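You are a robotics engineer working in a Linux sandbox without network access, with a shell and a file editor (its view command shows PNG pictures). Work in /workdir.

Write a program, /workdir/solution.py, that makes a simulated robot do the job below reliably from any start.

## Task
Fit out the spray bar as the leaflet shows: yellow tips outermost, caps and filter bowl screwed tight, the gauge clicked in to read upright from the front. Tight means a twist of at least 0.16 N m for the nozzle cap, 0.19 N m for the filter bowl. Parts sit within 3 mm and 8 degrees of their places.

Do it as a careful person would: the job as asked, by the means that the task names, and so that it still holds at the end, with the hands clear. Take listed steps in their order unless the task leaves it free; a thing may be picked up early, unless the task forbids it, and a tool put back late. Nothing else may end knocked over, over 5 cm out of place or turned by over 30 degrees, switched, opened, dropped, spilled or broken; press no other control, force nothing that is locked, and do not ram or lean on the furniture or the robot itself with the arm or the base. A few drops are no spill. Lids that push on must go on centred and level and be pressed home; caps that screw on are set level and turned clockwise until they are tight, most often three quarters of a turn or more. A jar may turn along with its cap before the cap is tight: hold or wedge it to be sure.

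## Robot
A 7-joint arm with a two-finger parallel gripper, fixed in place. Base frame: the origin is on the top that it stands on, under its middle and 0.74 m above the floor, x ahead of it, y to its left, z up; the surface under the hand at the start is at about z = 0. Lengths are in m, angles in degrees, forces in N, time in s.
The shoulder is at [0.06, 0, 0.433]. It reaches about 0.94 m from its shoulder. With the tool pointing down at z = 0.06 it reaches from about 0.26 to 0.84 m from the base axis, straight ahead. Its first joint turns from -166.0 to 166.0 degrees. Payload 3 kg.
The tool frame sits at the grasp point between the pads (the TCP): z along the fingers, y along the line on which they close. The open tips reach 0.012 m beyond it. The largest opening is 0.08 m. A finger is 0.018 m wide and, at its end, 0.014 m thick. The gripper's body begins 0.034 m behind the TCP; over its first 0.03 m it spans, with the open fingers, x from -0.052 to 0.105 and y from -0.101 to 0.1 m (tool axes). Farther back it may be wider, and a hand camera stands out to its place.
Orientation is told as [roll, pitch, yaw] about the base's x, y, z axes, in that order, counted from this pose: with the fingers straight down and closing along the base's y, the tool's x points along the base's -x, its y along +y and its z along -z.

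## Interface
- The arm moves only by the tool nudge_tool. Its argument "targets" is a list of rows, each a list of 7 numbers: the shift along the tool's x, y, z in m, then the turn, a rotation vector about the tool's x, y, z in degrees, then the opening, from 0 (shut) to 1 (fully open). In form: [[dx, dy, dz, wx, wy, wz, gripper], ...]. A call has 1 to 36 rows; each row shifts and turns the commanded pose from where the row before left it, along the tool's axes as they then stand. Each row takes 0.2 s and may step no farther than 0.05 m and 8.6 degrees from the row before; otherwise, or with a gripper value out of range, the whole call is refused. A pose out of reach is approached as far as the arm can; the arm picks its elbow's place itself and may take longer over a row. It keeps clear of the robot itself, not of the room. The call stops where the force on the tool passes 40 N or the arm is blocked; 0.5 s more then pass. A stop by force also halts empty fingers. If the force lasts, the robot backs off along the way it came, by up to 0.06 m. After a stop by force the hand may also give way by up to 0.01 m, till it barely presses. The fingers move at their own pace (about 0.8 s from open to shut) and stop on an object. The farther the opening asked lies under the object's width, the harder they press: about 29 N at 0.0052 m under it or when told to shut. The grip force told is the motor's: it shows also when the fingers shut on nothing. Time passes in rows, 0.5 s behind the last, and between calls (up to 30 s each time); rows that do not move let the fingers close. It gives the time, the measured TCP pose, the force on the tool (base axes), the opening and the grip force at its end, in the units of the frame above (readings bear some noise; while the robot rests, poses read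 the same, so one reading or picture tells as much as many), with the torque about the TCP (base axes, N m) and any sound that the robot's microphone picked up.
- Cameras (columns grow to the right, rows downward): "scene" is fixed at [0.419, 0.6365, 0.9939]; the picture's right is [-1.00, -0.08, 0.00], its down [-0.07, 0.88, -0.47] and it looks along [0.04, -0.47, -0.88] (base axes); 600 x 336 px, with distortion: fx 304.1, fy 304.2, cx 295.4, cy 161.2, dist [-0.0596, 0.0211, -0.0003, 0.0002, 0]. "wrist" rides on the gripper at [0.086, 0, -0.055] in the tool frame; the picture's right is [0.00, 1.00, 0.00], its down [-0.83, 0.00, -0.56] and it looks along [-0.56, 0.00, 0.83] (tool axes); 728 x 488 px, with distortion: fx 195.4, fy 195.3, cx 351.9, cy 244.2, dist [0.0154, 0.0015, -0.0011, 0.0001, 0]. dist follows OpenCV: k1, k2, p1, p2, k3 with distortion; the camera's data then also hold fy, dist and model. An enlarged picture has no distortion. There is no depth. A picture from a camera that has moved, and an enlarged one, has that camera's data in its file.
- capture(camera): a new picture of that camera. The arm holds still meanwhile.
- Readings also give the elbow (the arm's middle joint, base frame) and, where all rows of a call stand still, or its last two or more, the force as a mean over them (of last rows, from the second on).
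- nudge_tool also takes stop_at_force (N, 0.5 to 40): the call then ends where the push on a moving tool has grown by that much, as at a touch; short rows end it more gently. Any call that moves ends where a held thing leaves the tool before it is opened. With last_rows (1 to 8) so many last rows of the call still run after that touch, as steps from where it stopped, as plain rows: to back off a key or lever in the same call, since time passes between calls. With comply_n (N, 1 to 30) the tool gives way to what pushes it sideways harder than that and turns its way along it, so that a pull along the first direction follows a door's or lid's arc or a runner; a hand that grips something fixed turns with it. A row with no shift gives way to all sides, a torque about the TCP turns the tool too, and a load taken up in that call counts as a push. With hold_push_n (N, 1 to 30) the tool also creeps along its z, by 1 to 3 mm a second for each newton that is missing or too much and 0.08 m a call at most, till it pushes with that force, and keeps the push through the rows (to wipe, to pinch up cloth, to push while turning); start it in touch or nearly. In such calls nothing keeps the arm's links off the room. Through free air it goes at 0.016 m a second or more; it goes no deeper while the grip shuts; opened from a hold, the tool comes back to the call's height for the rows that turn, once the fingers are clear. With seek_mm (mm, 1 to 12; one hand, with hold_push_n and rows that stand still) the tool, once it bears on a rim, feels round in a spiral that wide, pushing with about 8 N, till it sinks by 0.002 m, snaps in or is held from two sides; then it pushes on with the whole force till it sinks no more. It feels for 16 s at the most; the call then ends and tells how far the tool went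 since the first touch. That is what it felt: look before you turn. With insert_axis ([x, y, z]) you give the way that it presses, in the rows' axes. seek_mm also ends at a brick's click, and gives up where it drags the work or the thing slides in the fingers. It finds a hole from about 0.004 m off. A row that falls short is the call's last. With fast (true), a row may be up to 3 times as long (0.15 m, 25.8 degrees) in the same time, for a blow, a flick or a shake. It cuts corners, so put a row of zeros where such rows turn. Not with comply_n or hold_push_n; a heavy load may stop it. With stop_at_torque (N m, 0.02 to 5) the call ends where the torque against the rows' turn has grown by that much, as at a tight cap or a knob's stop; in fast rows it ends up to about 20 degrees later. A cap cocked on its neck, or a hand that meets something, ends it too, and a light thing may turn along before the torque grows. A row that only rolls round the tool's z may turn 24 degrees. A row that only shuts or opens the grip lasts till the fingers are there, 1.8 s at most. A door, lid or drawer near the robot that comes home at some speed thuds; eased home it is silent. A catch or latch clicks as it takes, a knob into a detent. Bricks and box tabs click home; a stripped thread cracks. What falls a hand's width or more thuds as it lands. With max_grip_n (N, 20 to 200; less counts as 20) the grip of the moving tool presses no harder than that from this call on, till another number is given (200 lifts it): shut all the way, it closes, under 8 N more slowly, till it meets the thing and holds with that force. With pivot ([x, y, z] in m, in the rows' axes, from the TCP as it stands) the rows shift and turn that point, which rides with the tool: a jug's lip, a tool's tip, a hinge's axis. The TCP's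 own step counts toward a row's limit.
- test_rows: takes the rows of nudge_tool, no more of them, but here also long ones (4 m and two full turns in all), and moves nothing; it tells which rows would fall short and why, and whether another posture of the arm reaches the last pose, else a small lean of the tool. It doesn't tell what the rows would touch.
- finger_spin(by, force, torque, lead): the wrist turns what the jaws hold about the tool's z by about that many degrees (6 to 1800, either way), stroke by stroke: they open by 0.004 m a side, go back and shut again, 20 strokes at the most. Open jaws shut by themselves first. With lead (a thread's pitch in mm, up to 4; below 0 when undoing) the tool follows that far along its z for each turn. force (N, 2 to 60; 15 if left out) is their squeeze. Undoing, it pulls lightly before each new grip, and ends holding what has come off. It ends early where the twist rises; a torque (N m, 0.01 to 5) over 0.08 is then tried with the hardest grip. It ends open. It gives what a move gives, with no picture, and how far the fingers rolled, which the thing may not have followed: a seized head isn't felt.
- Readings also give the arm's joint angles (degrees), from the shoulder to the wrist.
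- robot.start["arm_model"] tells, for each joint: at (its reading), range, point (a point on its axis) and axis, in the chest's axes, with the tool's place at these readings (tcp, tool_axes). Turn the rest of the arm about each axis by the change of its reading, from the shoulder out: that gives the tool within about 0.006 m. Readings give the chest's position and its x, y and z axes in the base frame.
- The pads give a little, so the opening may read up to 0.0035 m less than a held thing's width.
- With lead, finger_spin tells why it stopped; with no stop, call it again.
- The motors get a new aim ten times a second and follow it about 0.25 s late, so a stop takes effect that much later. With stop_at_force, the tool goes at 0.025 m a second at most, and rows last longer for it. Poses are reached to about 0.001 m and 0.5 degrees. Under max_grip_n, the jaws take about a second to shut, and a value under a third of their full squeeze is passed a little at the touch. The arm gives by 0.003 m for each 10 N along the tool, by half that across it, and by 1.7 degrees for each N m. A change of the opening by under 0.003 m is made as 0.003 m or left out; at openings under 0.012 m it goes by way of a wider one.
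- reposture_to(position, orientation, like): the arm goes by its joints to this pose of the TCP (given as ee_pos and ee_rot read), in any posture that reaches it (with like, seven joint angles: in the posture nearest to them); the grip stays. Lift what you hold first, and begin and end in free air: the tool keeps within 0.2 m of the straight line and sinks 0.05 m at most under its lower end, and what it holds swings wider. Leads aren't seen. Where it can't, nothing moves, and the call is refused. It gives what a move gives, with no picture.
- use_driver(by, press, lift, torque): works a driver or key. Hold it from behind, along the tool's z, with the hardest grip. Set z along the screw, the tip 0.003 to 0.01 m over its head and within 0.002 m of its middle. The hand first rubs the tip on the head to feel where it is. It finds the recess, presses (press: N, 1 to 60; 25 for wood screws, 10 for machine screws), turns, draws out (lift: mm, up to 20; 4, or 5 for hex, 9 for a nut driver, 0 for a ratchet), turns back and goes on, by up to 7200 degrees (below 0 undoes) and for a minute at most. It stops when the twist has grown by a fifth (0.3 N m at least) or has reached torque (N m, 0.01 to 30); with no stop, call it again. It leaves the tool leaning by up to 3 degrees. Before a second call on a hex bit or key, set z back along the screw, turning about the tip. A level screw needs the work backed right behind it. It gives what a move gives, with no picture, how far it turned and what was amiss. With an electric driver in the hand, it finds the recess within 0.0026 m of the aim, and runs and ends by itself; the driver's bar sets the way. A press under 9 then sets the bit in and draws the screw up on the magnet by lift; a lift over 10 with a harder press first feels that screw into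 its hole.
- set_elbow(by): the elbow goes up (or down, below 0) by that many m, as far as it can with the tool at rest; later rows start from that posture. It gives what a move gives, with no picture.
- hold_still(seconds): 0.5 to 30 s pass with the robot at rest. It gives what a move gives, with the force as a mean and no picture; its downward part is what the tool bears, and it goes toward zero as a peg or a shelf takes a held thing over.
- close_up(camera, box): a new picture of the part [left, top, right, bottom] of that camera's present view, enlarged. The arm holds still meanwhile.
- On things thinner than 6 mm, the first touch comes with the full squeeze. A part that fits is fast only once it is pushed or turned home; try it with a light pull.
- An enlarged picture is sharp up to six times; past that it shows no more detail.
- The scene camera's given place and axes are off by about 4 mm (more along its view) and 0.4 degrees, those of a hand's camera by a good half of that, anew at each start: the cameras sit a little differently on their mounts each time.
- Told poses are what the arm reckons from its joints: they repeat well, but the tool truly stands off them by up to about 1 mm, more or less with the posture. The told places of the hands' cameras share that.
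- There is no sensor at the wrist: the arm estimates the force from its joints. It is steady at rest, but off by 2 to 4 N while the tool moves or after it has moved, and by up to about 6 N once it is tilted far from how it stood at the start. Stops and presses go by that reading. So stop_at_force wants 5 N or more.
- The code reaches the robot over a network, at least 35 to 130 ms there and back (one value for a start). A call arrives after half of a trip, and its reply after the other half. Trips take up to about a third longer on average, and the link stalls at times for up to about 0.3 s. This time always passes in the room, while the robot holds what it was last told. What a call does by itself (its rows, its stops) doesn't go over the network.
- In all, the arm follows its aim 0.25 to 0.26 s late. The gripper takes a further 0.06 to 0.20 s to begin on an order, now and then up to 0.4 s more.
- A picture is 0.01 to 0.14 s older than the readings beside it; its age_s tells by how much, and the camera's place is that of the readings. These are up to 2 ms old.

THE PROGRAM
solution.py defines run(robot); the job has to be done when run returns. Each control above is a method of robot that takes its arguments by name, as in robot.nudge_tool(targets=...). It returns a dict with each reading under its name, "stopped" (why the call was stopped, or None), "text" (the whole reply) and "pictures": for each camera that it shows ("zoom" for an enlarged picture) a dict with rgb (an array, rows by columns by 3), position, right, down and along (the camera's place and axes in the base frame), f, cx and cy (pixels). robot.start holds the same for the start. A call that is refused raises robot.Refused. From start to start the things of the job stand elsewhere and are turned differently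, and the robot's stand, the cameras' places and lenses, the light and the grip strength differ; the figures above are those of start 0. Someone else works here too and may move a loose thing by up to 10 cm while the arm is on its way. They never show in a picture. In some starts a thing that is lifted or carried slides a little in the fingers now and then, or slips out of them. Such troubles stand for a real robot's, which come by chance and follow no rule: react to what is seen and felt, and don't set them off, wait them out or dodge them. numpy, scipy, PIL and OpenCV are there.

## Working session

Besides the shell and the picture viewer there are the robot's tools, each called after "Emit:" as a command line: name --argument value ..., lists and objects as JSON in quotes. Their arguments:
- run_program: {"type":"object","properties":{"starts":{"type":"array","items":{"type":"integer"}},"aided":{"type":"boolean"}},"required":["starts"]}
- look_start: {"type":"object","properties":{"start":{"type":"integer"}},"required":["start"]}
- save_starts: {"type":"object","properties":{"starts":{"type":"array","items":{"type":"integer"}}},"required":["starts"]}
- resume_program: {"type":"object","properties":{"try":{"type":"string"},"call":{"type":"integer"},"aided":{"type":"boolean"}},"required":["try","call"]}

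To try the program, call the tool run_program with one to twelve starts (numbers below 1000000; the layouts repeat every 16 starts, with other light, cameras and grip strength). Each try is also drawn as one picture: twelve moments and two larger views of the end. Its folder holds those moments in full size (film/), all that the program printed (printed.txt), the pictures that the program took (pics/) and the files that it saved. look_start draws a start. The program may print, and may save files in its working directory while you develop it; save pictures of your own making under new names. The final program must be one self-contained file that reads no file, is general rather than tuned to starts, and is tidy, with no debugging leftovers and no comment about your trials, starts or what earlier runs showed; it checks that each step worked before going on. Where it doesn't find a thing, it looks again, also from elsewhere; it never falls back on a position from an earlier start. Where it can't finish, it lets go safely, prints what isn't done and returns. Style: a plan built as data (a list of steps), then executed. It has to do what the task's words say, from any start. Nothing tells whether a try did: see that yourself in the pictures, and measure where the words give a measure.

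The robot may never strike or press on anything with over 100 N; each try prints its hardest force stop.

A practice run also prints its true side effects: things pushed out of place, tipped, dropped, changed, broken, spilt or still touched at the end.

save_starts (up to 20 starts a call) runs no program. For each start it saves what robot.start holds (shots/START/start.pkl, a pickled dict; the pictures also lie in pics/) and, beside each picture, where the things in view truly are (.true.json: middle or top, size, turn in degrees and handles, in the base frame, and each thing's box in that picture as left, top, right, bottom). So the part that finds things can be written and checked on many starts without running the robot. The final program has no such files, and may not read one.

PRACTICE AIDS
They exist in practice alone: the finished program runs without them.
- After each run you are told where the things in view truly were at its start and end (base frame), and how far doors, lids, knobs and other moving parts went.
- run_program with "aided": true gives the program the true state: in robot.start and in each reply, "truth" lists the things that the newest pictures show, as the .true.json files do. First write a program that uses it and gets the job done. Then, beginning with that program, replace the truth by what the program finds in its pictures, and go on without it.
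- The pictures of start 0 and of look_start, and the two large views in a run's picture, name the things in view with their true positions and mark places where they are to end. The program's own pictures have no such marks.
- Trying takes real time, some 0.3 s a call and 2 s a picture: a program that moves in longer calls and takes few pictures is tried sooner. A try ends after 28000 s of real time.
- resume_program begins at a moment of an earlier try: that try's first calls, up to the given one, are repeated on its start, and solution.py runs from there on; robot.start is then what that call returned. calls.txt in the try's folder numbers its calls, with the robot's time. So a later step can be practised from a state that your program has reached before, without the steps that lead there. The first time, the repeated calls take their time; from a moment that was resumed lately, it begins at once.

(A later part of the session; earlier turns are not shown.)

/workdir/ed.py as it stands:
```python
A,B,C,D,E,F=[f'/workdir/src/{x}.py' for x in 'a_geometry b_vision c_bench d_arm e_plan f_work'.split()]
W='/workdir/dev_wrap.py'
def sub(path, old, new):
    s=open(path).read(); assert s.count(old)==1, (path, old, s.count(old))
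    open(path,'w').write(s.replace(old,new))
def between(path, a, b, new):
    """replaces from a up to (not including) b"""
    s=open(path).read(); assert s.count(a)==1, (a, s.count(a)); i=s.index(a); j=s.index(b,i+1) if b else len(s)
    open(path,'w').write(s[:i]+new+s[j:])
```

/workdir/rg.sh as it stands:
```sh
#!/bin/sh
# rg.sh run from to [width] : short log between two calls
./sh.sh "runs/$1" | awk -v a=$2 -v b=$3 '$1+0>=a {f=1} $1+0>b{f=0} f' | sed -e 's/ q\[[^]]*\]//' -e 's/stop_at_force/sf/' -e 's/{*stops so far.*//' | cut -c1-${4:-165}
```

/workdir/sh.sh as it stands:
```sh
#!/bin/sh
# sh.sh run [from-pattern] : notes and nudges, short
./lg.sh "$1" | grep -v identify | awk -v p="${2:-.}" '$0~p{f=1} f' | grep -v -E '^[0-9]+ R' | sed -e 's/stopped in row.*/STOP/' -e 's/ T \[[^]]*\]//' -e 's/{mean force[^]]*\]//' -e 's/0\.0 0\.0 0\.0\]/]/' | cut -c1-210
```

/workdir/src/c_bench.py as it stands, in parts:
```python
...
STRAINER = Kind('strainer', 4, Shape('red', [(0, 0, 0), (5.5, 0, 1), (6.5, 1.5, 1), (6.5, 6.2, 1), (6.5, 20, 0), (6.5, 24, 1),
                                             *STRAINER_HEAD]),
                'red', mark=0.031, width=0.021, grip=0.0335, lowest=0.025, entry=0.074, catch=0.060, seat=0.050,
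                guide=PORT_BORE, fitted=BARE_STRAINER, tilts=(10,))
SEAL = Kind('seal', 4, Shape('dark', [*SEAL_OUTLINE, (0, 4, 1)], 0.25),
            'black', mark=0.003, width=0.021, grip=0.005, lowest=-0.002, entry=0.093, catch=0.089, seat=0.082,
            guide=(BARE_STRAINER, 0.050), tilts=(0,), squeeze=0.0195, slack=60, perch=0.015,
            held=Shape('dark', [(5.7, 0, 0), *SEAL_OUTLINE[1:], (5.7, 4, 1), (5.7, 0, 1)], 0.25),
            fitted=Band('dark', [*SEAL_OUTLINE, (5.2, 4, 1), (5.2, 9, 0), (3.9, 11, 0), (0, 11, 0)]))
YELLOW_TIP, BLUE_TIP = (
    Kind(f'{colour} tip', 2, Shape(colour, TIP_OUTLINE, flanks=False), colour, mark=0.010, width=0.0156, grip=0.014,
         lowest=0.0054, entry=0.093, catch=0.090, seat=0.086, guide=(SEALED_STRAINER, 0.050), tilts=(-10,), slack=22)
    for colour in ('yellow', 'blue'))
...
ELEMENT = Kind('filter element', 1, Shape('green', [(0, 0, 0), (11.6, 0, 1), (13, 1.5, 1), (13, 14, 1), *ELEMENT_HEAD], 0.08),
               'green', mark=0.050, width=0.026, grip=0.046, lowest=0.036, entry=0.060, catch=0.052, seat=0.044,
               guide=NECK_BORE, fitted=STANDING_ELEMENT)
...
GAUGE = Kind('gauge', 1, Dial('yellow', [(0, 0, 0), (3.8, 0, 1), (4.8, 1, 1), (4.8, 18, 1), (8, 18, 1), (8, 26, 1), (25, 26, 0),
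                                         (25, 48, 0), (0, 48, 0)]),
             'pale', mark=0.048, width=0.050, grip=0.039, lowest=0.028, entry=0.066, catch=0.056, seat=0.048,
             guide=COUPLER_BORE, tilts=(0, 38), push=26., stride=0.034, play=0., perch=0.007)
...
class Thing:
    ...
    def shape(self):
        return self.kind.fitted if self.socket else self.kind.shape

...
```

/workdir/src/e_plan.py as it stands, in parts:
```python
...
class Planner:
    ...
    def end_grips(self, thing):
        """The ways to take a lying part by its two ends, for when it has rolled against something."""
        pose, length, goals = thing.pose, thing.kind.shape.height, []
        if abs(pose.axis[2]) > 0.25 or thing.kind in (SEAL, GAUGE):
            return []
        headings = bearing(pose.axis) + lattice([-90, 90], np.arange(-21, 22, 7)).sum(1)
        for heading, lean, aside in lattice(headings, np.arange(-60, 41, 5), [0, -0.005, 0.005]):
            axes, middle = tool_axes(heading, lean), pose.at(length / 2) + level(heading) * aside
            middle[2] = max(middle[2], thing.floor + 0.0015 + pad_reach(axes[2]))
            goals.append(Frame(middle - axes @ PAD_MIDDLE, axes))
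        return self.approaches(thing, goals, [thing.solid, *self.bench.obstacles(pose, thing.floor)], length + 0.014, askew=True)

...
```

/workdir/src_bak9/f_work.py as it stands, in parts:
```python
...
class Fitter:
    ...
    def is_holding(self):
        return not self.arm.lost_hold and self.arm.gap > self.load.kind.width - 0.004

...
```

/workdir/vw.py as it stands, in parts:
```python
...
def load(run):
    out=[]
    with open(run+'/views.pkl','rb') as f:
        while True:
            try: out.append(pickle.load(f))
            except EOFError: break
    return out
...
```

```bash
cd /workdir; cat src/f_work.py | tail -n +361; cat x_end.py x_drop.py
```

```text
        """How far the part has to hover beyond its socket for the camera to see what it goes onto."""
        kind, (shape, height) = self.load.kind, self.load.kind.guide
        shown = shape.z[1:][shape.coloured]
        guide = Cylinder(self.bench.socket(socket, height + shown.min()), shape.radius, np.ptp(shown)).skin(1)
        for peek in np.arange(0, 0.05, 0.005):
            hover = goal.shifted(UP * (kind.entry - kind.seat + 0.016) + np.cross(goal.axes[:, 1], UP) * peek)
            rays = np.linspace(self.arm.mount.origin, hover.inner(guide), 40).reshape(-1, 3)
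            if Thing(kind, self.load.held).solid.distance(rays).min() > 0:
                break
        return peek

    def seating_frame(self, heading, seat):
        """The tool's frame with which the part in it has the pose of the seat."""
        axes = upright_axes(self.load.held, heading)
        axes = turn(UP * -self.misturn(axes)) @ axes
        return Frame(seat.foot - axes @ self.load.held.foot, axes)

    def misturn(self, axes):
        """With these tool axes: by how much a dial in the hand is turned from reading upright."""
        if self.load.needle is None:
            return 0.
        return (bearing(axes @ self.load.needle) - bearing(self.bench.bar.axes[:, 0]) - NEEDLE_AT_REST + 180) % 360 - 180

    def find_seat(self, kind, socket):
        """Where the part's foot belongs, by a look at what it goes onto."""
        shape, height = kind.guide
        expected = self.bench.socket(socket, height)
        pose, likeness = self.measure(shape, expected, 0.003, (0, 0, 0), 0.0005)
        if likeness < 0.5 or np.linalg.norm(pose.foot - expected.foot) > 0.004:
            pose = expected
        return Pose(np.r_[pose.foot[:2], kind.seat], UP)

    def put(self, socket, way):
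        """Puts the part on and checks it. One that has left the hand over its socket is checked as well."""
        kind = self.load.kind
        seat, fast = self.bench.socket(socket, kind.seat), not kind.torque
        self.load.tries += 1
        self.tried.append(way.goal)
        self.arm.heard = ''
        try:
            with self.visit(way):
                self.measure_load()
                seat = self.find_seat(kind, socket)
                self.insert(way, seat)
                fast = fast or self.screw()
                self.let_go()
        except Trouble:
            if (self.load and self.is_holding()) or np.linalg.norm(self.arm.tool.origin - way.goal.origin - way.hover) > 0.02:
                raise
            self.load = None
        self.check_seat(Thing(kind, seat, socket), fast)

    def insert(self, way, seat):
        """Brings the part down onto its seat. If it stops on a rim, the arm feels round for the way in."""
        arm, kind = self.arm, self.load.kind
        goal = self.seating_frame(way.heading, seat)
        if angle_between(goal.axes[:, 2], way.goal.axes[:, 2]) > (3 if kind.torque else 6):
            raise Trouble(f'the {kind.name} has turned in the fingers')
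        arm.reach(goal.shifted(way.lift), 0.008)
        self.check_grip()
        arm.move(goal.shifted(UP * (kind.catch - kind.seat)), 0.003, stop_at_force=kind.push)
        if self.push_down(goal, kind.push) > kind.catch - kind.seat:
            arm.call('nudge_tool', targets=[[0.] * 6 + [arm.opening / 0.08]] * 3, hold_push_n=8, seek_mm=4,
                     insert_axis=(-UP @ arm.tool.axes).tolist())
            self.check_grip()
            if self.push_down(goal, kind.push) > kind.catch - kind.seat:
                raise Trouble(f'the {kind.name} does not go into place')

    def push_down(self, goal, force):
        """Goes down to a frame, or until something has borne the force twice at one height. Gives the height left."""
        arm = self.arm
        for _ in range(4):
            before = arm.tool.origin[2]
            deepest = Frame(np.r_[arm.aim.origin[:2], goal.origin[2] - 0.001 - ARM_GIVE * force], goal.axes)
            if not arm.move(deepest, 0.0012, stop_at_force=force) or before - arm.tool.origin[2] < 0.0005:
                break
        return arm.tool.origin[2] - goal.origin[2]

    def screw(self):
        """Turns a part until the twist is reached and it turns no farther. Tells whether it has run down its thread."""
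        arm, turned = self.arm, 0
        while turned < 3 * THREAD_LENGTH:
            stopped = arm.call('finger_spin', by=1440, force=15 if turned < THREAD_LENGTH - 300 else 30,
                               torque=self.load.kind.torque, lead=THREAD_LEAD)
            rolled = abs(arm.reply['fingers rolled'])
            turned += rolled
            if 'twist' in str(stopped) and (rolled < 10 or turned > THREAD_LENGTH + 200):
                return turned > THREAD_LENGTH / 2
            if rolled < 10:
                break
        return False

    def unscrew(self):
        for _ in range(3):
            self.arm.call('finger_spin', by=-1800, force=30, torque=2 * self.load.kind.torque, lead=-THREAD_LEAD)
            if self.arm.gap < self.load.kind.width + 0.002:
                break
        self.arm.set_opening(self.load.kind.squeeze)

    # ---- checking it

    def check_seat(self, thing, fast):
        """Looks at a part that was put on, if in doubt again from above. One that isn't in its place is pressed home,
        or else counts as loose."""
        kind = thing.kind
        placed, seen = self.judge(thing)
        for other in [] if placed else self.ways_onto(thing):
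            with self.visit(other):
                placed, seen = self.judge(thing)
        if kind is SEAL and not placed:
            placed = self.lift_off(thing)
        elif not kind.torque and (not placed or (kind is GAUGE and 'snap' not in self.arm.heard)):
            placed = self.press_home(thing)
        if not (placed and fast):
            self.bench.loose += [seen] if seen and kind is not SEAL else []
            raise Trouble(f'the {kind.name} is not in its place')
        self.bench.fitted.append(replace(thing, pose=self.bench.socket(thing.socket, kind.seat)))

    def judge(self, thing):
        """Whether a part on the bar shows where it belongs, and the part as it was seen, if at all."""
        pose, likeness = self.measure(thing.shape, thing.pose, 0.003, (3, 3, 0))
        off = pose.foot - thing.pose.foot
        placed = likeness > (0.45 if thing.kind.torque else 0.8) and angle_between(pose.axis, UP) < 8 \
            and np.hypot(*off[:2]) < 0.005 and abs(off[2]) < 0.0045
        return placed, replace(thing, pose=pose) if likeness > 0.45 else None

    def ways_onto(self, thing):
        """The best way, if there is any, to set the fingertips on top of a part on the bar."""
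        goals = [Frame(thing.pose.at(thing.kind.shape.height + FINGER_TIPS), tool_axes(heading)) for heading in HEADINGS]
        return self.planner.ways(goals, 0.016, 0.03, opening_for(thing.kind), self.bench.obstacles(thing.pose))[:1]

    def press_home(self, thing):
        """Presses a part down with the fingertips. Tells whether they end where its top belongs."""
        for way in self.ways_onto(thing):
            with self.visit(way):
                self.arm.set_opening(thing.kind.stride)
                return abs(self.push_down(way.goal.shifted(UP * -0.002), thing.kind.push + 5) - 0.002) < 0.0025
        return False

    def lift_off(self, seal):
        """Takes a seal that hangs askew on the strainer's knob to the bench; pressing would only jam it.
        Tells whether it has dropped into its place instead."""
        hanging, strainer = Thing(SEAL, Pose(seal.pose.at(0.006), UP)), self.bench.socket(seal.socket, STRAINER.seat)
        goals = [grasp_frame(SEAL, hanging.pose, tool_axes(*angles)) for angles in lattice(HEADINGS, LEANS)]
        ways = self.planner.placings(SEAL, seal.socket, goals)
        for _ in range(4 * bool(ways)):
            way = min(ways, key=self.cost_of)
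            self.tried.append(way.goal)
            with self.visit(way):
                if self.judge(seal)[0]:
                    return True
                if self.measure(BARE_STRAINER, strainer, 0.003)[1] > 0.9:
                    break
                self.arm.set_opening(opening_for(SEAL, askew=True))
                self.arm.move(way.goal, 0.003, stop_at_force=7)
                self.close_on(hanging, askew=True)
            if self.load:
                self.set_down()
        return False

    def inspect(self, kind, socket):
        """Looks whether a lost part has landed on its socket, or else whether the parts that were put on there are gone."""
        bench = self.bench
        if any(thing.socket == socket for thing in bench.loose):
            return
        for way in self.ways_onto(Thing(kind, bench.socket(socket, kind.catch))):
            with self.visit(way):
                for height in np.arange(kind.seat, kind.entry, 0.012) if bench.missing(kind) else []:
                    pose, likeness = self.measure(kind.fitted, bench.socket(socket, height), 0.003, (3, 3, 0), 0.004)
                    if likeness > (0.6 if kind.torque else 0.8):
                        (bench.fitted if kind is SEAL else bench.loose).append(Thing(kind, pose, socket))
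                        return
                for thing in [thing for thing in reversed(bench.fitted) if thing.socket == socket]:
                    guide, height = thing.kind.guide
                    if self.judge(thing)[1] or self.measure(guide, bench.socket(socket, height), 0.003)[1] < 0.6:
                        return
                    bench.fitted.remove(thing)

    # ---- one step of the plan

    def pending(self):
        done = [(thing.kind, thing.socket) for thing in self.bench.fitted] if self.bench else []
        return [step for step in PLAN if step not in done]

    def fit(self, kind, socket):
        """Takes a part and puts it on, by way of the bench if it needs another grip, for as long as there is hope.
        Leaves off if an earlier step has come undone."""
        self.tried, troubles = [], Counter()
        for _ in range(20):
            try:
                if not self.load:
                    if troubles:
                        self.inspect(kind, socket)
                    if self.pending()[0] != (kind, socket):
                        return
                    self.search(kind)
                    self.take(*self.choose(kind, socket))
                way = self.load.kind is kind and self.way_to_socket(socket)
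                if way:
                    return self.put(socket, way)
                self.set_down()
            except Trouble as trouble:
                troubles[str(trouble)] += 1
                if troubles[str(trouble)] > 7:
                    raise
                self.recover()
        raise Trouble(max(troubles, key=troubles.get, default=f'the {kind.name} could not be gripped the right way'))

    def recover(self):
        """Lets things come to rest and, with an empty hand, looks at what lies under it."""
        self.arm.call('hold_still', seconds=2.)
        if self.load and not self.is_holding():
            self.load = None
        if not self.load:
            with suppress(Trouble):
                self.look_at(self.arm.tool.origin, 0.22)

    def retire(self):
        """Puts down whatever the hand still holds and takes the hand up, clear of the bench."""
        for _ in range(3):
            with suppress(Trouble):
                if self.load and self.is_holding():
                    self.set_down()
                self.load = None
                if self.planner:
                    self.travel(*self.lookout(bearing(self.arm.tool.origin), 0.36, 0.36))
                return


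def run(robot):
    fitter, reason = Fitter(robot), 'parts keep coming off'
    try:
        fitter.survey()
        for _ in range(2 * len(PLAN)):
            if fitter.pending():
                fitter.fit(*fitter.pending()[0])
    except (Trouble, robot.Refused) as trouble:
        reason = trouble
    fitter.retire()
    if fitter.pending():
        print(f'Stopped because {reason}. Not done:', ', '.join(f'{kind.name} on {socket}' for kind, socket in fitter.pending()))
PLAN[:] = [(k, 'port 1') for k in (STRAINER, SEAL, YELLOW_TIP, CAP)] + [(STRAINER, 'port 3'), (ELEMENT, 'neck'), (BOWL, 'neck')]
DROPS = (STRAINER, YELLOW_TIP, CAP, ELEMENT)
_gr0, _cl0 = Planner.grasps, Fitter.close_on
def _grx(p, thing):
    if thing.pose.is_lying and _S.get('ended') != _S['step'] and p.end_grips(thing): return []
    return _gr0(p, thing)
def _clx(f, thing, askew):
    _cl0(f, thing, askew)
    if askew: _S['ended'] = _S['step']; _T['tap'].note('!! TROUBLE in ENDGRIP', thing.kind.name, round(f.arm.gap * 1e3))
Planner.grasps, Fitter.close_on = _grx, _clx
# dev: every part of DROPS is dropped once, and has to be used afterwards
DROPS = KINDS
_S = dict(todo=None, hidden=[], step=None, rng=None)
_fit0, _travel0, _at0 = Fitter.fit, Fitter.travel, Bench.at_hand
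def _fitx(self, kind, socket):
    if _S['rng'] is None: _S['rng'] = np.random.default_rng(int(abs(self.bench.tint[0]) * 1e7) % 100000)
    if _S['step'] != (kind, socket):
        _S.update(step=(kind, socket), hidden=[], todo=_S['rng'].choice(['lift', 'carry', 'carry']) if kind in DROPS else None)
    try: return _fit0(self, kind, socket)
    except Trouble as t:
        print('FAILED', kind.name, socket, t); _T['tap'].note('!! TROUBLE in FAILED', kind.name, t)
        self.retire()
        PLAN[:] = [s for s in PLAN if s[1] != socket or s not in self.pending()]
def _drop(f, where):
    arm = f.arm; _S['todo'] = None
    _S['hidden'] = [t.pose.foot for t in f.bench.loose if t.kind is f.load.kind]
    _T['tap'].note('!! TROUBLE in DROPTEST', where, f.load.kind.name, _R(arm.tool.origin * 1e3))
    keep = arm.opening
    arm.set_opening(min(.08, f.load.kind.width + .008)); arm.lost_hold = True; arm.set_opening(keep)
    raise Trouble('dropped')
def _travelx(f, goal, posture):
    arm, rng = f.arm, _S['rng']
    if f.load and _S['todo'] == 'lift':
        with suppress(Trouble): arm.reach(Frame(arm.aim.origin + UP * .01, turn(rng.normal(0, 6, 3)) @ arm.aim.axes))
        _drop(f, 'lift')
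    if f.load and _S['todo'] == 'carry':
        route = np.vstack([arm.posture, f.planner.route(posture, f.load.points, [])])
        x = rng.uniform(.05, .95) * (len(route) - 1); k = int(x)
        part = np.vstack([route[1:k + 1], route[k] + (route[k + 1] - route[k]) * (x - k)])
        for fr, q in zip(arm.model.frames(part), part): arm.swing(fr, q)
        with suppress(Trouble): arm.reach(Frame(arm.aim.origin + UP * .01, turn(rng.normal(0, 6, 3)) @ arm.aim.axes))
        _drop(f, 'carry')
    _travel0(f, goal, posture)
def _atx(b, kind):
    return [t for t in _at0(b, kind) if all(np.linalg.norm(t.pose.foot - h) > .006 for h in _S['hidden'])]
Fitter.fit, Fitter.travel, Bench.at_hand = _fitx, _travelx, _atx
```

```bash
cd /workdir; ./rg.sh 049_start123 336 385 220; echo; ./rg.sh 049_start124 292 335 220
```

```text
336 n {3 [0.4 0.2 -10.0 -3.1 4.6 14.4] g 0.0} -> 436.3 [0.3747 -0.1389 0.1114] [2.8 5.6 -94.1] F [-0.1 -1.0 0.5] gap 0.0333 28.7    
  # !! TROUBLE in DROPTEST carry cap [374.7 -138.9 111.4]
337 n {1 [0.0 0.0 0.0 -] g 42.0} -> 437.3 [0.3746 -0.1385 0.1116] [2.8 5.6 -94.1] F [-0.1 -1.1 0.8] gap 0.0423 0.0   } 
338 n {1 [0.0 0.0 0.0 -] g 0.0} -> 438.9 [0.3747 -0.1385 0.1116] [2.8 5.6 -94.1] F [0.0 -0.9 0.9] gap 0.0 21.8   } 
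  # !! TROUBLE in put dropped
  # > recover ()
339 hold_still {seconds: 2.0} -> 441.5 [0.3747 -0.1386 0.1116] [2.8 5.6 -94.1] F [0.1 -1.1 0.8] gap 0.0 21.8   } 
  # > look_at ([0.375 -0.139 0.112] 0.22)
341 n {1 [0.0 0.0 0.0 ] g 80.0} -> 445.4 [0.3899 -0.1449 0.2198] [-0.3 15.0 -24.0] F [0.8 -0.6 -1.3] gap 0.0795 0.0   } 
  # notice 3 3 1 2 4 1 1 1
  # > inspect (cap port 1)
  # locate SyellowP[504.4 80.7 86.0]->(P[504.6 80.2 87.1]ax[-0.017 -0.005 1.0] 1) TRUE tip d[0.6 -0.1 -1.1] tilt 0 yaw -140.0
  # > search (cap)
  # choose (cap port 1) -> (capP[405.4 -108.8 16.8]ax[0.813 0.582 0.021] Way(ASKEW at [416.9 -100.9 20.4] h306 l-5 hov[0.0 0.0 64.0] c0.71)) 4.3s
  # > take (capP[405.4 -108.8 16.8]ax[0.813 0.582 0.021] Way(ASKEW at [416.9 -100.9 20.4] h306 l-5 hov[0.0 0.0 64.0] c0.71))
349 n {1 [0.0 0.0 0.0 ] g 42.0} -> 456.9 [0.5042 0.081 0.1481] [0.2 0.0 10.0] F [1.3 -0.1 0.1] gap 0.0417 0.0   } 
  # notice 3 3 1 2 4 1 1 1
  # locate SdarkP[405.4 -108.8 16.8]ax[0.813 0.582 0.021]->(P[405.3 -109.5 16.2]ax[0.816 0.578 -0.001] 0.92) TRUE cap d[-0.7 1.4 0.8] tilt 90 yaw -55.0
356 n {1 [0.0 -0.4 0.0 ] g 42.0} -> 462.9 [0.4168 -0.1008 0.0849] [0.0 4.9 -54.4] F [-0.3 0.8 0.3] gap 0.0417 0.2    
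357 n {7 [-5.6 0.0 63.6 ] g 42.0 sf: 10} -> 466.1 [0.4166 -0.101 0.0209] [0.0 4.9 -54.3] F [-0.9 -0.4 1.2] gap 0.0417 0.2    
358 n {1 [0.0 0.0 0.0 ] g 42.0 sf: 10} -> 466.9 [0.4166 -0.1009 0.0206] [0.0 4.9 -54.4] F [-1.0 -0.4 1.1] gap 0.0417 0.0   } 
361 n {1 [0.0 0.0 0.0 ] g 0.0} -> 469.4 [0.4166 -0.1009 0.0208] [0.0 4.9 -54.3] F [-1.2 -0.2 1.9] gap 0.0174 27.5   } 
362 n {1 [0.0 0.0 0.0 ] g 42.0} -> 470.5 [0.4166 -0.1009 0.0207] [0.0 4.9 -54.4] F [-1.2 -0.1 1.5] gap 0.0423 0.1   } 
363 n {4 [5.6 0.0 -63.6 ] g 42.0} -> 471.9 [0.4165 -0.1008 0.084] [0.0 4.9 -54.4] F [0.9 1.2 0.4] gap 0.0423 0.1    
  # !! TROUBLE in take the fingers missed the cap
  # > recover ()
364 hold_still {seconds: 2.0} -> 474.5 [0.4166 -0.101 0.0839] [0.0 4.9 -54.4] F [1.0 1.2 0.4] gap 0.0423 0.1   } 
  # > look_at ([0.417 -0.101 0.084] 0.22)
366 n {1 [0.0 0.0 0.0 ] g 80.0} -> 477.4 [0.4166 -0.1004 0.2197] [0.1 15.0 -15.7] F [1.4 -1.1 -0.8] gap 0.0801 0.0   } 
  # notice 3 3 1 2 3 1 1 1
  # > inspect (cap port 1)
  # locate SdarkP[504.4 80.7 65.5]->(P[504.2 81.0 64.3]ax[-0.007 -0.018 1.0] 0.138) TRUE seal d[0.9 -0.8 5.8] tilt 0 yaw -133.0
  # locate SdarkP[504.4 80.7 77.5]->(P[508.3 83.5 76.1]ax[-0.012 0.006 1.0] 0.115) TRUE seal d[-3.1 -3.6 -6.1] tilt 0 yaw -133.0
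  # locate SdarkP[504.4 80.7 89.5]->(P[504.7 84.5 88.6]ax[0.006 -0.017 1.0] 0.125) TRUE tip d[0.2 -4.3 -5.6] tilt 0 yaw -140.0
  # locate SdarkP[504.4 80.7 101.5]->(P[504.7 78.3 101.0]ax[-0.005 0.001 1.0] 0.0789) TRUE tip d[0.3 1.7 -18.0] tilt 0 yaw -140.0
  # locate SyellowP[504.4 80.7 86.0]->(P[504.6 80.2 86.9]ax[-0.013 -0.005 1.0] 1) TRUE tip d[0.5 -0.1 -0.9] tilt 0 yaw -140.0
  # > search (cap)
  # > look_at ([0.4 0.029 0.0] 0.24)
381 n {1 [0.0 0.0 0.0 ] g 80.0} -> 489.0 [0.4183 0.0309 0.2399] [0.1 15.1 4.9] F [0.3 0.7 0.1] gap 0.0801 0.0   } 
  # notice 3 3 1 2 3 1 1 1
  # > look_at ([0.626 0.168 0.0] 0.24)

292 n {3 [0.1 -0.4 -10.0 7.2 2.5 10.0] g 0.0} -> 339.7 [0.4786 0.0446 0.1679] [-7.3 1.5 -0.1] F [1.4 1.2 -0.9] gap 0.0337 26.5    
  # !! TROUBLE in DROPTEST carry cap [478.6 44.6 167.9]
293 n {1 [0.0 0.0 0.0 ] g 42.0} -> 341.1 [0.4787 0.0447 0.1671] [-7.2 1.5 -0.1] F [1.3 0.7 0.2] gap 0.0415 0.1    heard: thud} 
294 n {1 [0.0 0.0 0.0 ] g 0.0} -> 342.7 [0.4787 0.0447 0.1671] [-7.2 1.5 -0.1] F [1.4 0.7 0.1] gap 0.0 19.0   } 
  # !! TROUBLE in put dropped
  # > recover ()
295 hold_still {seconds: 2.0} -> 345.2 [0.4787 0.0447 0.1671] [-7.2 1.5 -0.1] F [1.3 0.7 0.1] gap 0.0 18.5   } 
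  # > look_at ([0.479 0.045 0.167] 0.22)
297 n {1 [0.0 0.0 0.0 ] g 80.0} -> 347.9 [0.4789 0.0446 0.2201] [0.1 14.8 6.3] F [-0.7 0.6 -0.6] gap 0.0796 0.0   } 
  # notice 3 3 1 2 4 1 1 1
  # > inspect (cap port 1)
  # locate SyellowP[469.1 43.4 86.0]->(P[468.1 45.7 87.6]ax[-0.011 -0.002 1.0] 1) TRUE tip d[1.1 -0.7 -1.6] tilt 0 yaw -42.0
  # > search (cap)
  # choose (cap port 1) -> (capP[621.8 0.6 16.9]ax[-0.136 -0.991 0.019] Way(ASKEW at [614.7 -11.2 20.5] h338 l10 hov[0.0 0.0 64.0] c1.61)) 2.3s
  # > take (capP[621.8 0.6 16.9]ax[-0.136 -0.991 0.019] Way(ASKEW at [614.7 -11.2 20.5] h338 l10 hov[0.0 0.0 64.0] c1.61))
305 n {1 [0.0 0.0 0.0 ] g 42.0} -> 357.1 [0.4689 0.0435 0.1481] [0.1 0.1 10.2] F [0.6 -0.1 -0.6] gap 0.0415 0.0   } 
  # notice 3 3 1 2 4 1 1 1
  # locate SdarkP[621.8 0.6 16.9]ax[-0.136 -0.991 0.019]->(P[620.5 2.0 17.9]ax[-0.147 -0.989 0.026] 0.904) TRUE cap d[-0.5 -1.2 -1.2] tilt 90 yaw 173.0
311 n {1 [0.6 1.0 -0.1 ] g 42.0} -> 361.7 [0.6142 -0.0097 0.0842] [-0.1 -10.0 -21.7] F [-0.2 0.5 0.4] gap 0.0415 0.1    
312 n {7 [11.1 0.0 62.8 ] g 42.0 sf: 10} -> 364.9 [0.6145 -0.0099 0.0204] [-0.1 -10.0 -21.7] F [-1.3 1.0 0.1] gap 0.0415 0.1    
313 n {1 [0.0 0.0 0.0 ] g 42.0 sf: 10} -> 365.6 [0.6145 -0.0098 0.0205] [-0.1 -10.0 -21.7] F [-1.2 1.0 0.1] gap 0.0415 0.2   } 
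  # locate SdarkP[621.6 1.7 16.9]ax[-0.136 -0.991 0.019]->(P[623.4 1.1 17.3]ax[-0.119 -0.993 -0.001] 0.628) TRUE cap d[-3.8 -0.2 -0.3] tilt 90 yaw 173.0
316 n {1 [0.0 0.0 0.0 ] g 0.0} -> 367.9 [0.6147 -0.01 0.0217] [-0.1 -10.0 -21.7] F [-0.2 0.9 3.6] gap 0.0173 25.8   } 
317 n {1 [0.0 0.0 0.0 ] g 42.0} -> 369.0 [0.6147 -0.0097 0.0206] [0.0 -10.0 -21.7] F [0.5 1.3 1.5] gap 0.0425 0.2   } 
318 n {4 [-11.1 0.0 -62.8 ] g 42.0} -> 370.4 [0.6142 -0.0103 0.084] [-0.1 -10.0 -21.7] F [-0.8 0.6 -0.1] gap 0.0422 0.1    
  # !! TROUBLE in take the fingers missed the cap
  # > recover ()
319 hold_still {seconds: 2.0} -> 372.9 [0.6143 -0.0101 0.0839] [-0.1 -10.0 -21.7] F [-0.9 0.5 0.0] gap 0.0422 0.0   } 
  # > look_at ([0.614 -0.01 0.084] 0.22)
321 n {1 [0.0 0.0 0.0 ] g 80.0} -> 376.1 [0.6144 -0.0099 0.2207] [-0.1 14.9 -1.1] F [0.5 1.0 -0.2] gap 0.0799 0.0   } 
  # notice 2 3 1 2 3 1 1 1
  # > inspect (cap port 1)
  # locate SdarkP[469.1 43.4 65.5]->(P[469.6 46.2 63.6]ax[-0.013 -0.009 1.0] 0.165) TRUE strainer d[-0.4 -1.1 -5.6] tilt 0 yaw 131.0
  # locate SdarkP[469.1 43.4 77.5]->(P[472.6 43.3 78.3] 0.0677) TRUE tip d[-3.6 1.7 4.7] tilt 0 yaw -42.0
  # locate SdarkP[469.1 43.4 89.5]->(P[466.7 46.3 88.9]ax[-0.001 -0.009 1.0] 0.132) TRUE tip d[2.3 -1.2 -5.9] tilt 0 yaw -42.0
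  # locate SdarkP[469.1 43.4 101.5]->(P[469.2 43.7 100.9]ax[-0.005 0.006 1.0] 0.0842) TRUE tip d[-0.1 1.2 -17.9] tilt 0 yaw -42.0
  # locate SyellowP[469.1 43.4 86.0]->(P[468.5 45.8 87.6]ax[-0.012 -0.001 1.0] 1) TRUE tip d[0.6 -0.8 -1.6] tilt 0 yaw -42.0
  # > search (cap)
  # > look_at ([0.361 -0.028 0.0] 0.24)
```

```bash
cd /workdir; python - <<'P'
from ed import *
sub(E, '''        """The ways to take a lying part by its two ends, for when it has rolled against something."""''', '''        """The ways to take a lying part by its two ends, for when it has rolled against something.
        Caps and the bowl are left out, since a finger would get caught in them."""''')
sub(E, "if abs(pose.axis[2]) > 0.25 or thing.kind in (SEAL, GAUGE):", "if abs(pose.axis[2]) > 0.25 or thing.kind not in (STRAINER, YELLOW_TIP, BLUE_TIP, ELEMENT):")
sub(F, '''        kind = self.load.kind
        return not self.arm.lost_hold and self.arm.gap > min(kind.width, kind.shape.height) - 0.004''', '''        return not self.arm.lost_hold and self.arm.gap > self.load.kind.width - 0.004''')
P
cat src/a_geometry.py
```

```text
"""Fits out the pretreat spray bar: finds the parts with the wrist camera and puts them on in the leaflet's order."""
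from collections import Counter
from contextlib import contextmanager, suppress
from dataclasses import dataclass, replace

import cv2
import numpy as np
from scipy import ndimage
from scipy.sparse.csgraph import dijkstra
from scipy.spatial.transform import Rotation

MM = 1e-3
UP = np.array([0., 0., 1.])
TOOL_DOWN = np.diag([-1., 1., -1.])


class Trouble(Exception):
    """Something did not go as it should."""


# ---------------------------------------------------------------- geometry

def unit(vector):
    return vector / np.maximum(np.linalg.norm(vector, axis=-1, keepdims=True), 1e-12)


def turn(rotation_vector):
    """The matrix of a rotation vector given in degrees."""
    return Rotation.from_rotvec(rotation_vector, degrees=True).as_matrix()


def angle_between(a, b):
    return np.degrees(np.arccos(np.clip(unit(a) @ unit(b), -1, 1)))


def bearing(vector):
    return np.degrees(np.arctan2(vector[..., 1], vector[..., 0]))


def level(heading):
    """The level unit vector of a heading."""
    return np.array([np.cos(np.radians(heading)), np.sin(np.radians(heading)), 0.])


def tool_axes(heading, lean=0.):
    """Tool axes with the camera facing the heading and the fingers leaning that way from straight down."""
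    return turn(UP * heading) @ turn([0, -lean, 0]) @ TOOL_DOWN


def lattice(*ranges):
    """All combinations of the ranges, one to a row."""
    return np.stack(np.meshgrid(*ranges, indexing='ij'), -1).reshape(-1, len(ranges))


@dataclass
class Frame:
    """An origin and three axes (columns)."""
    origin: np.ndarray
    axes: np.ndarray

    @staticmethod
    def on_bench(x, y, heading):
        return Frame(np.array([x, y, 0.]), turn(UP * heading))

    def outer(self, points):
        return np.asarray(points) @ self.axes.T + self.origin

    def inner(self, points):
        return (np.asarray(points) - self.origin) @ self.axes

    def __matmul__(self, other):
        return Frame(self.outer(other.origin), self.axes @ other.axes)

    def inverse(self):
        return Frame(-self.origin @ self.axes, self.axes.T)

    def shifted(self, by):
        return Frame(self.origin + by, self.axes)


BASE = Frame(np.zeros(3), np.eye(3))


@dataclass
class Pose:
    """Where a round part is: the middle of its foot, and its axis from the foot to the head."""
    foot: np.ndarray
    axis: np.ndarray

    def at(self, height):
        return self.foot + self.axis * height

    def outer(self, frame):
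        return Pose(frame.outer(self.foot), frame.axes @ self.axis)

    def inner(self, frame):
        return Pose(frame.inner(self.foot), self.axis @ frame.axes)

    @property
    def is_lying(self):
        return abs(self.axis[2]) < 0.9


class Box:
    def __init__(self, frame, low, high):
        self.frame, self.low, self.high = frame, np.minimum(low, high), np.maximum(low, high)

    def distance(self, points):
        beyond = np.abs(self.frame.inner(points) - (self.low + self.high) / 2) - (self.high - self.low) / 2
        return np.linalg.norm(np.maximum(beyond, 0), axis=-1) + np.minimum(beyond.max(-1), 0)

    def hides(self, eye, points, margin=0.):
        """Which of the points lie behind the box, seen from the eye."""
        start = self.frame.inner(eye)
        way = self.frame.inner(points) - start + 1e-12
        a, b = (self.low - margin - start) / way, (self.high + margin - start) / way
        near, far = np.minimum(a, b).max(-1), np.maximum(a, b).min(-1)
        return (near < far) & (near < 1) & (far > 0)

    def grown(self, by):
        return Box(self.frame, self.low - by, self.high + by)

    def skin(self, pitch):
        """Points all over the surface."""
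        points = lattice(*(np.linspace(a, b, int(np.ceil((b - a) / pitch)) + 1) for a, b in zip(self.low, self.high)))
        return self.frame.outer(points[(np.isclose(points, self.low) | np.isclose(points, self.high)).any(1)])


class Cylinder:
    def __init__(self, pose, radius, height):
        self.pose, self.radius, self.height = pose, radius, height

    def distance(self, points):
        offset = points - self.pose.at(self.height / 2)
        along = offset @ self.pose.axis
        out = np.sqrt(np.maximum((offset * offset).sum(-1) - along ** 2, 0)) - self.radius
        over = np.abs(along) - self.height / 2
        return np.hypot(np.maximum(out, 0), np.maximum(over, 0)) + np.minimum(np.maximum(out, over), 0)

    def hides(self, eye, points, margin=0.):
        return self.distance(np.linspace(eye, points, 60)).min(0) < margin

    def skin(self, pitch):
        """Points all over the mantle."""
        across = unit(np.cross(self.pose.axis, [0.48, 0.64, 0.6]))
        angle, height = lattice(np.linspace(0, 2 * np.pi, 16, endpoint=False),
                                np.linspace(0, self.height, int(self.height / pitch) + 2)).T[..., None]
        return self.pose.at(height) + self.radius * (across * np.cos(angle) + np.cross(self.pose.axis, across) * np.sin(angle))


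def clearance(points, obstacles):
    """The distance from each point to the nearest obstacle."""
    nearest = np.ones(points.shape[:-1])
    for obstacle in obstacles:
        nearest = np.minimum(nearest, obstacle.distance(points))
    return nearest


# ---------------------------------------------------------------- the robot's own shape

PAD_MIDDLE, PAD_HALF = np.array([0., 0., 0.0034]), np.array([0.009, 0.04, 0.0086])
STAND = Box(BASE, (-0.22, -0.132, 0.062), (0.145, 0.222, 0.102))
ROBOT_BODY = [
    STAND,
    Box(BASE, (-0.10, -0.10, 0.10), (0.07, 0.10, 0.25)),
    Cylinder(Pose(np.array([0.06, 0., 0.10]), UP), 0.074, 0.40),
    Cylinder(Pose(np.array([0.06, 0., 0.10]), UP), 0.094, 0.13),  # the berth that the arm gives its own base
    Cylinder(Pose(np.array([-0.17, 0.17, 0.10]), UP), 0.05, 1.2),
]
HAND_BODY = [
    Box(BASE, (-0.021, -0.101, -0.055), (0.021, 0.101, -0.034)),
    Box(BASE, (-0.027, -0.103, -0.075), (0.027, 0.103, -0.055)),
    Box(BASE, (-0.032, -0.104, -0.106), (0.032, 0.104, -0.075)),
    Box(BASE, (-0.052, -0.016, -0.086), (-0.025, 0.016, -0.045)),
    Box(BASE, (0.03, -0.006, -0.098), (0.08, 0.006, -0.066)),
    Box(Frame(np.array([0.086, 0., -0.055]), turn([0, -34, 0])), (-0.015, -0.015, -0.028), (0.015, 0.015, 0.)),
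]


def finger_boxes(gap):
    """The two fingers in the tool frame: pad, shank and root."""
    return [Box(BASE, (-half, side * (gap / 2 + inside), top), (half, side * (gap / 2 + outside), bottom))
            for side in (-1, 1)
            for half, inside, outside, top, bottom in ((0.009, 0., 0.0145, -0.006, 0.012),
                                                       (0.010, 0.009, 0.022, -0.018, -0.006),
                                                       (0.011, 0.013, 0.027, -0.034, -0.018))]
```

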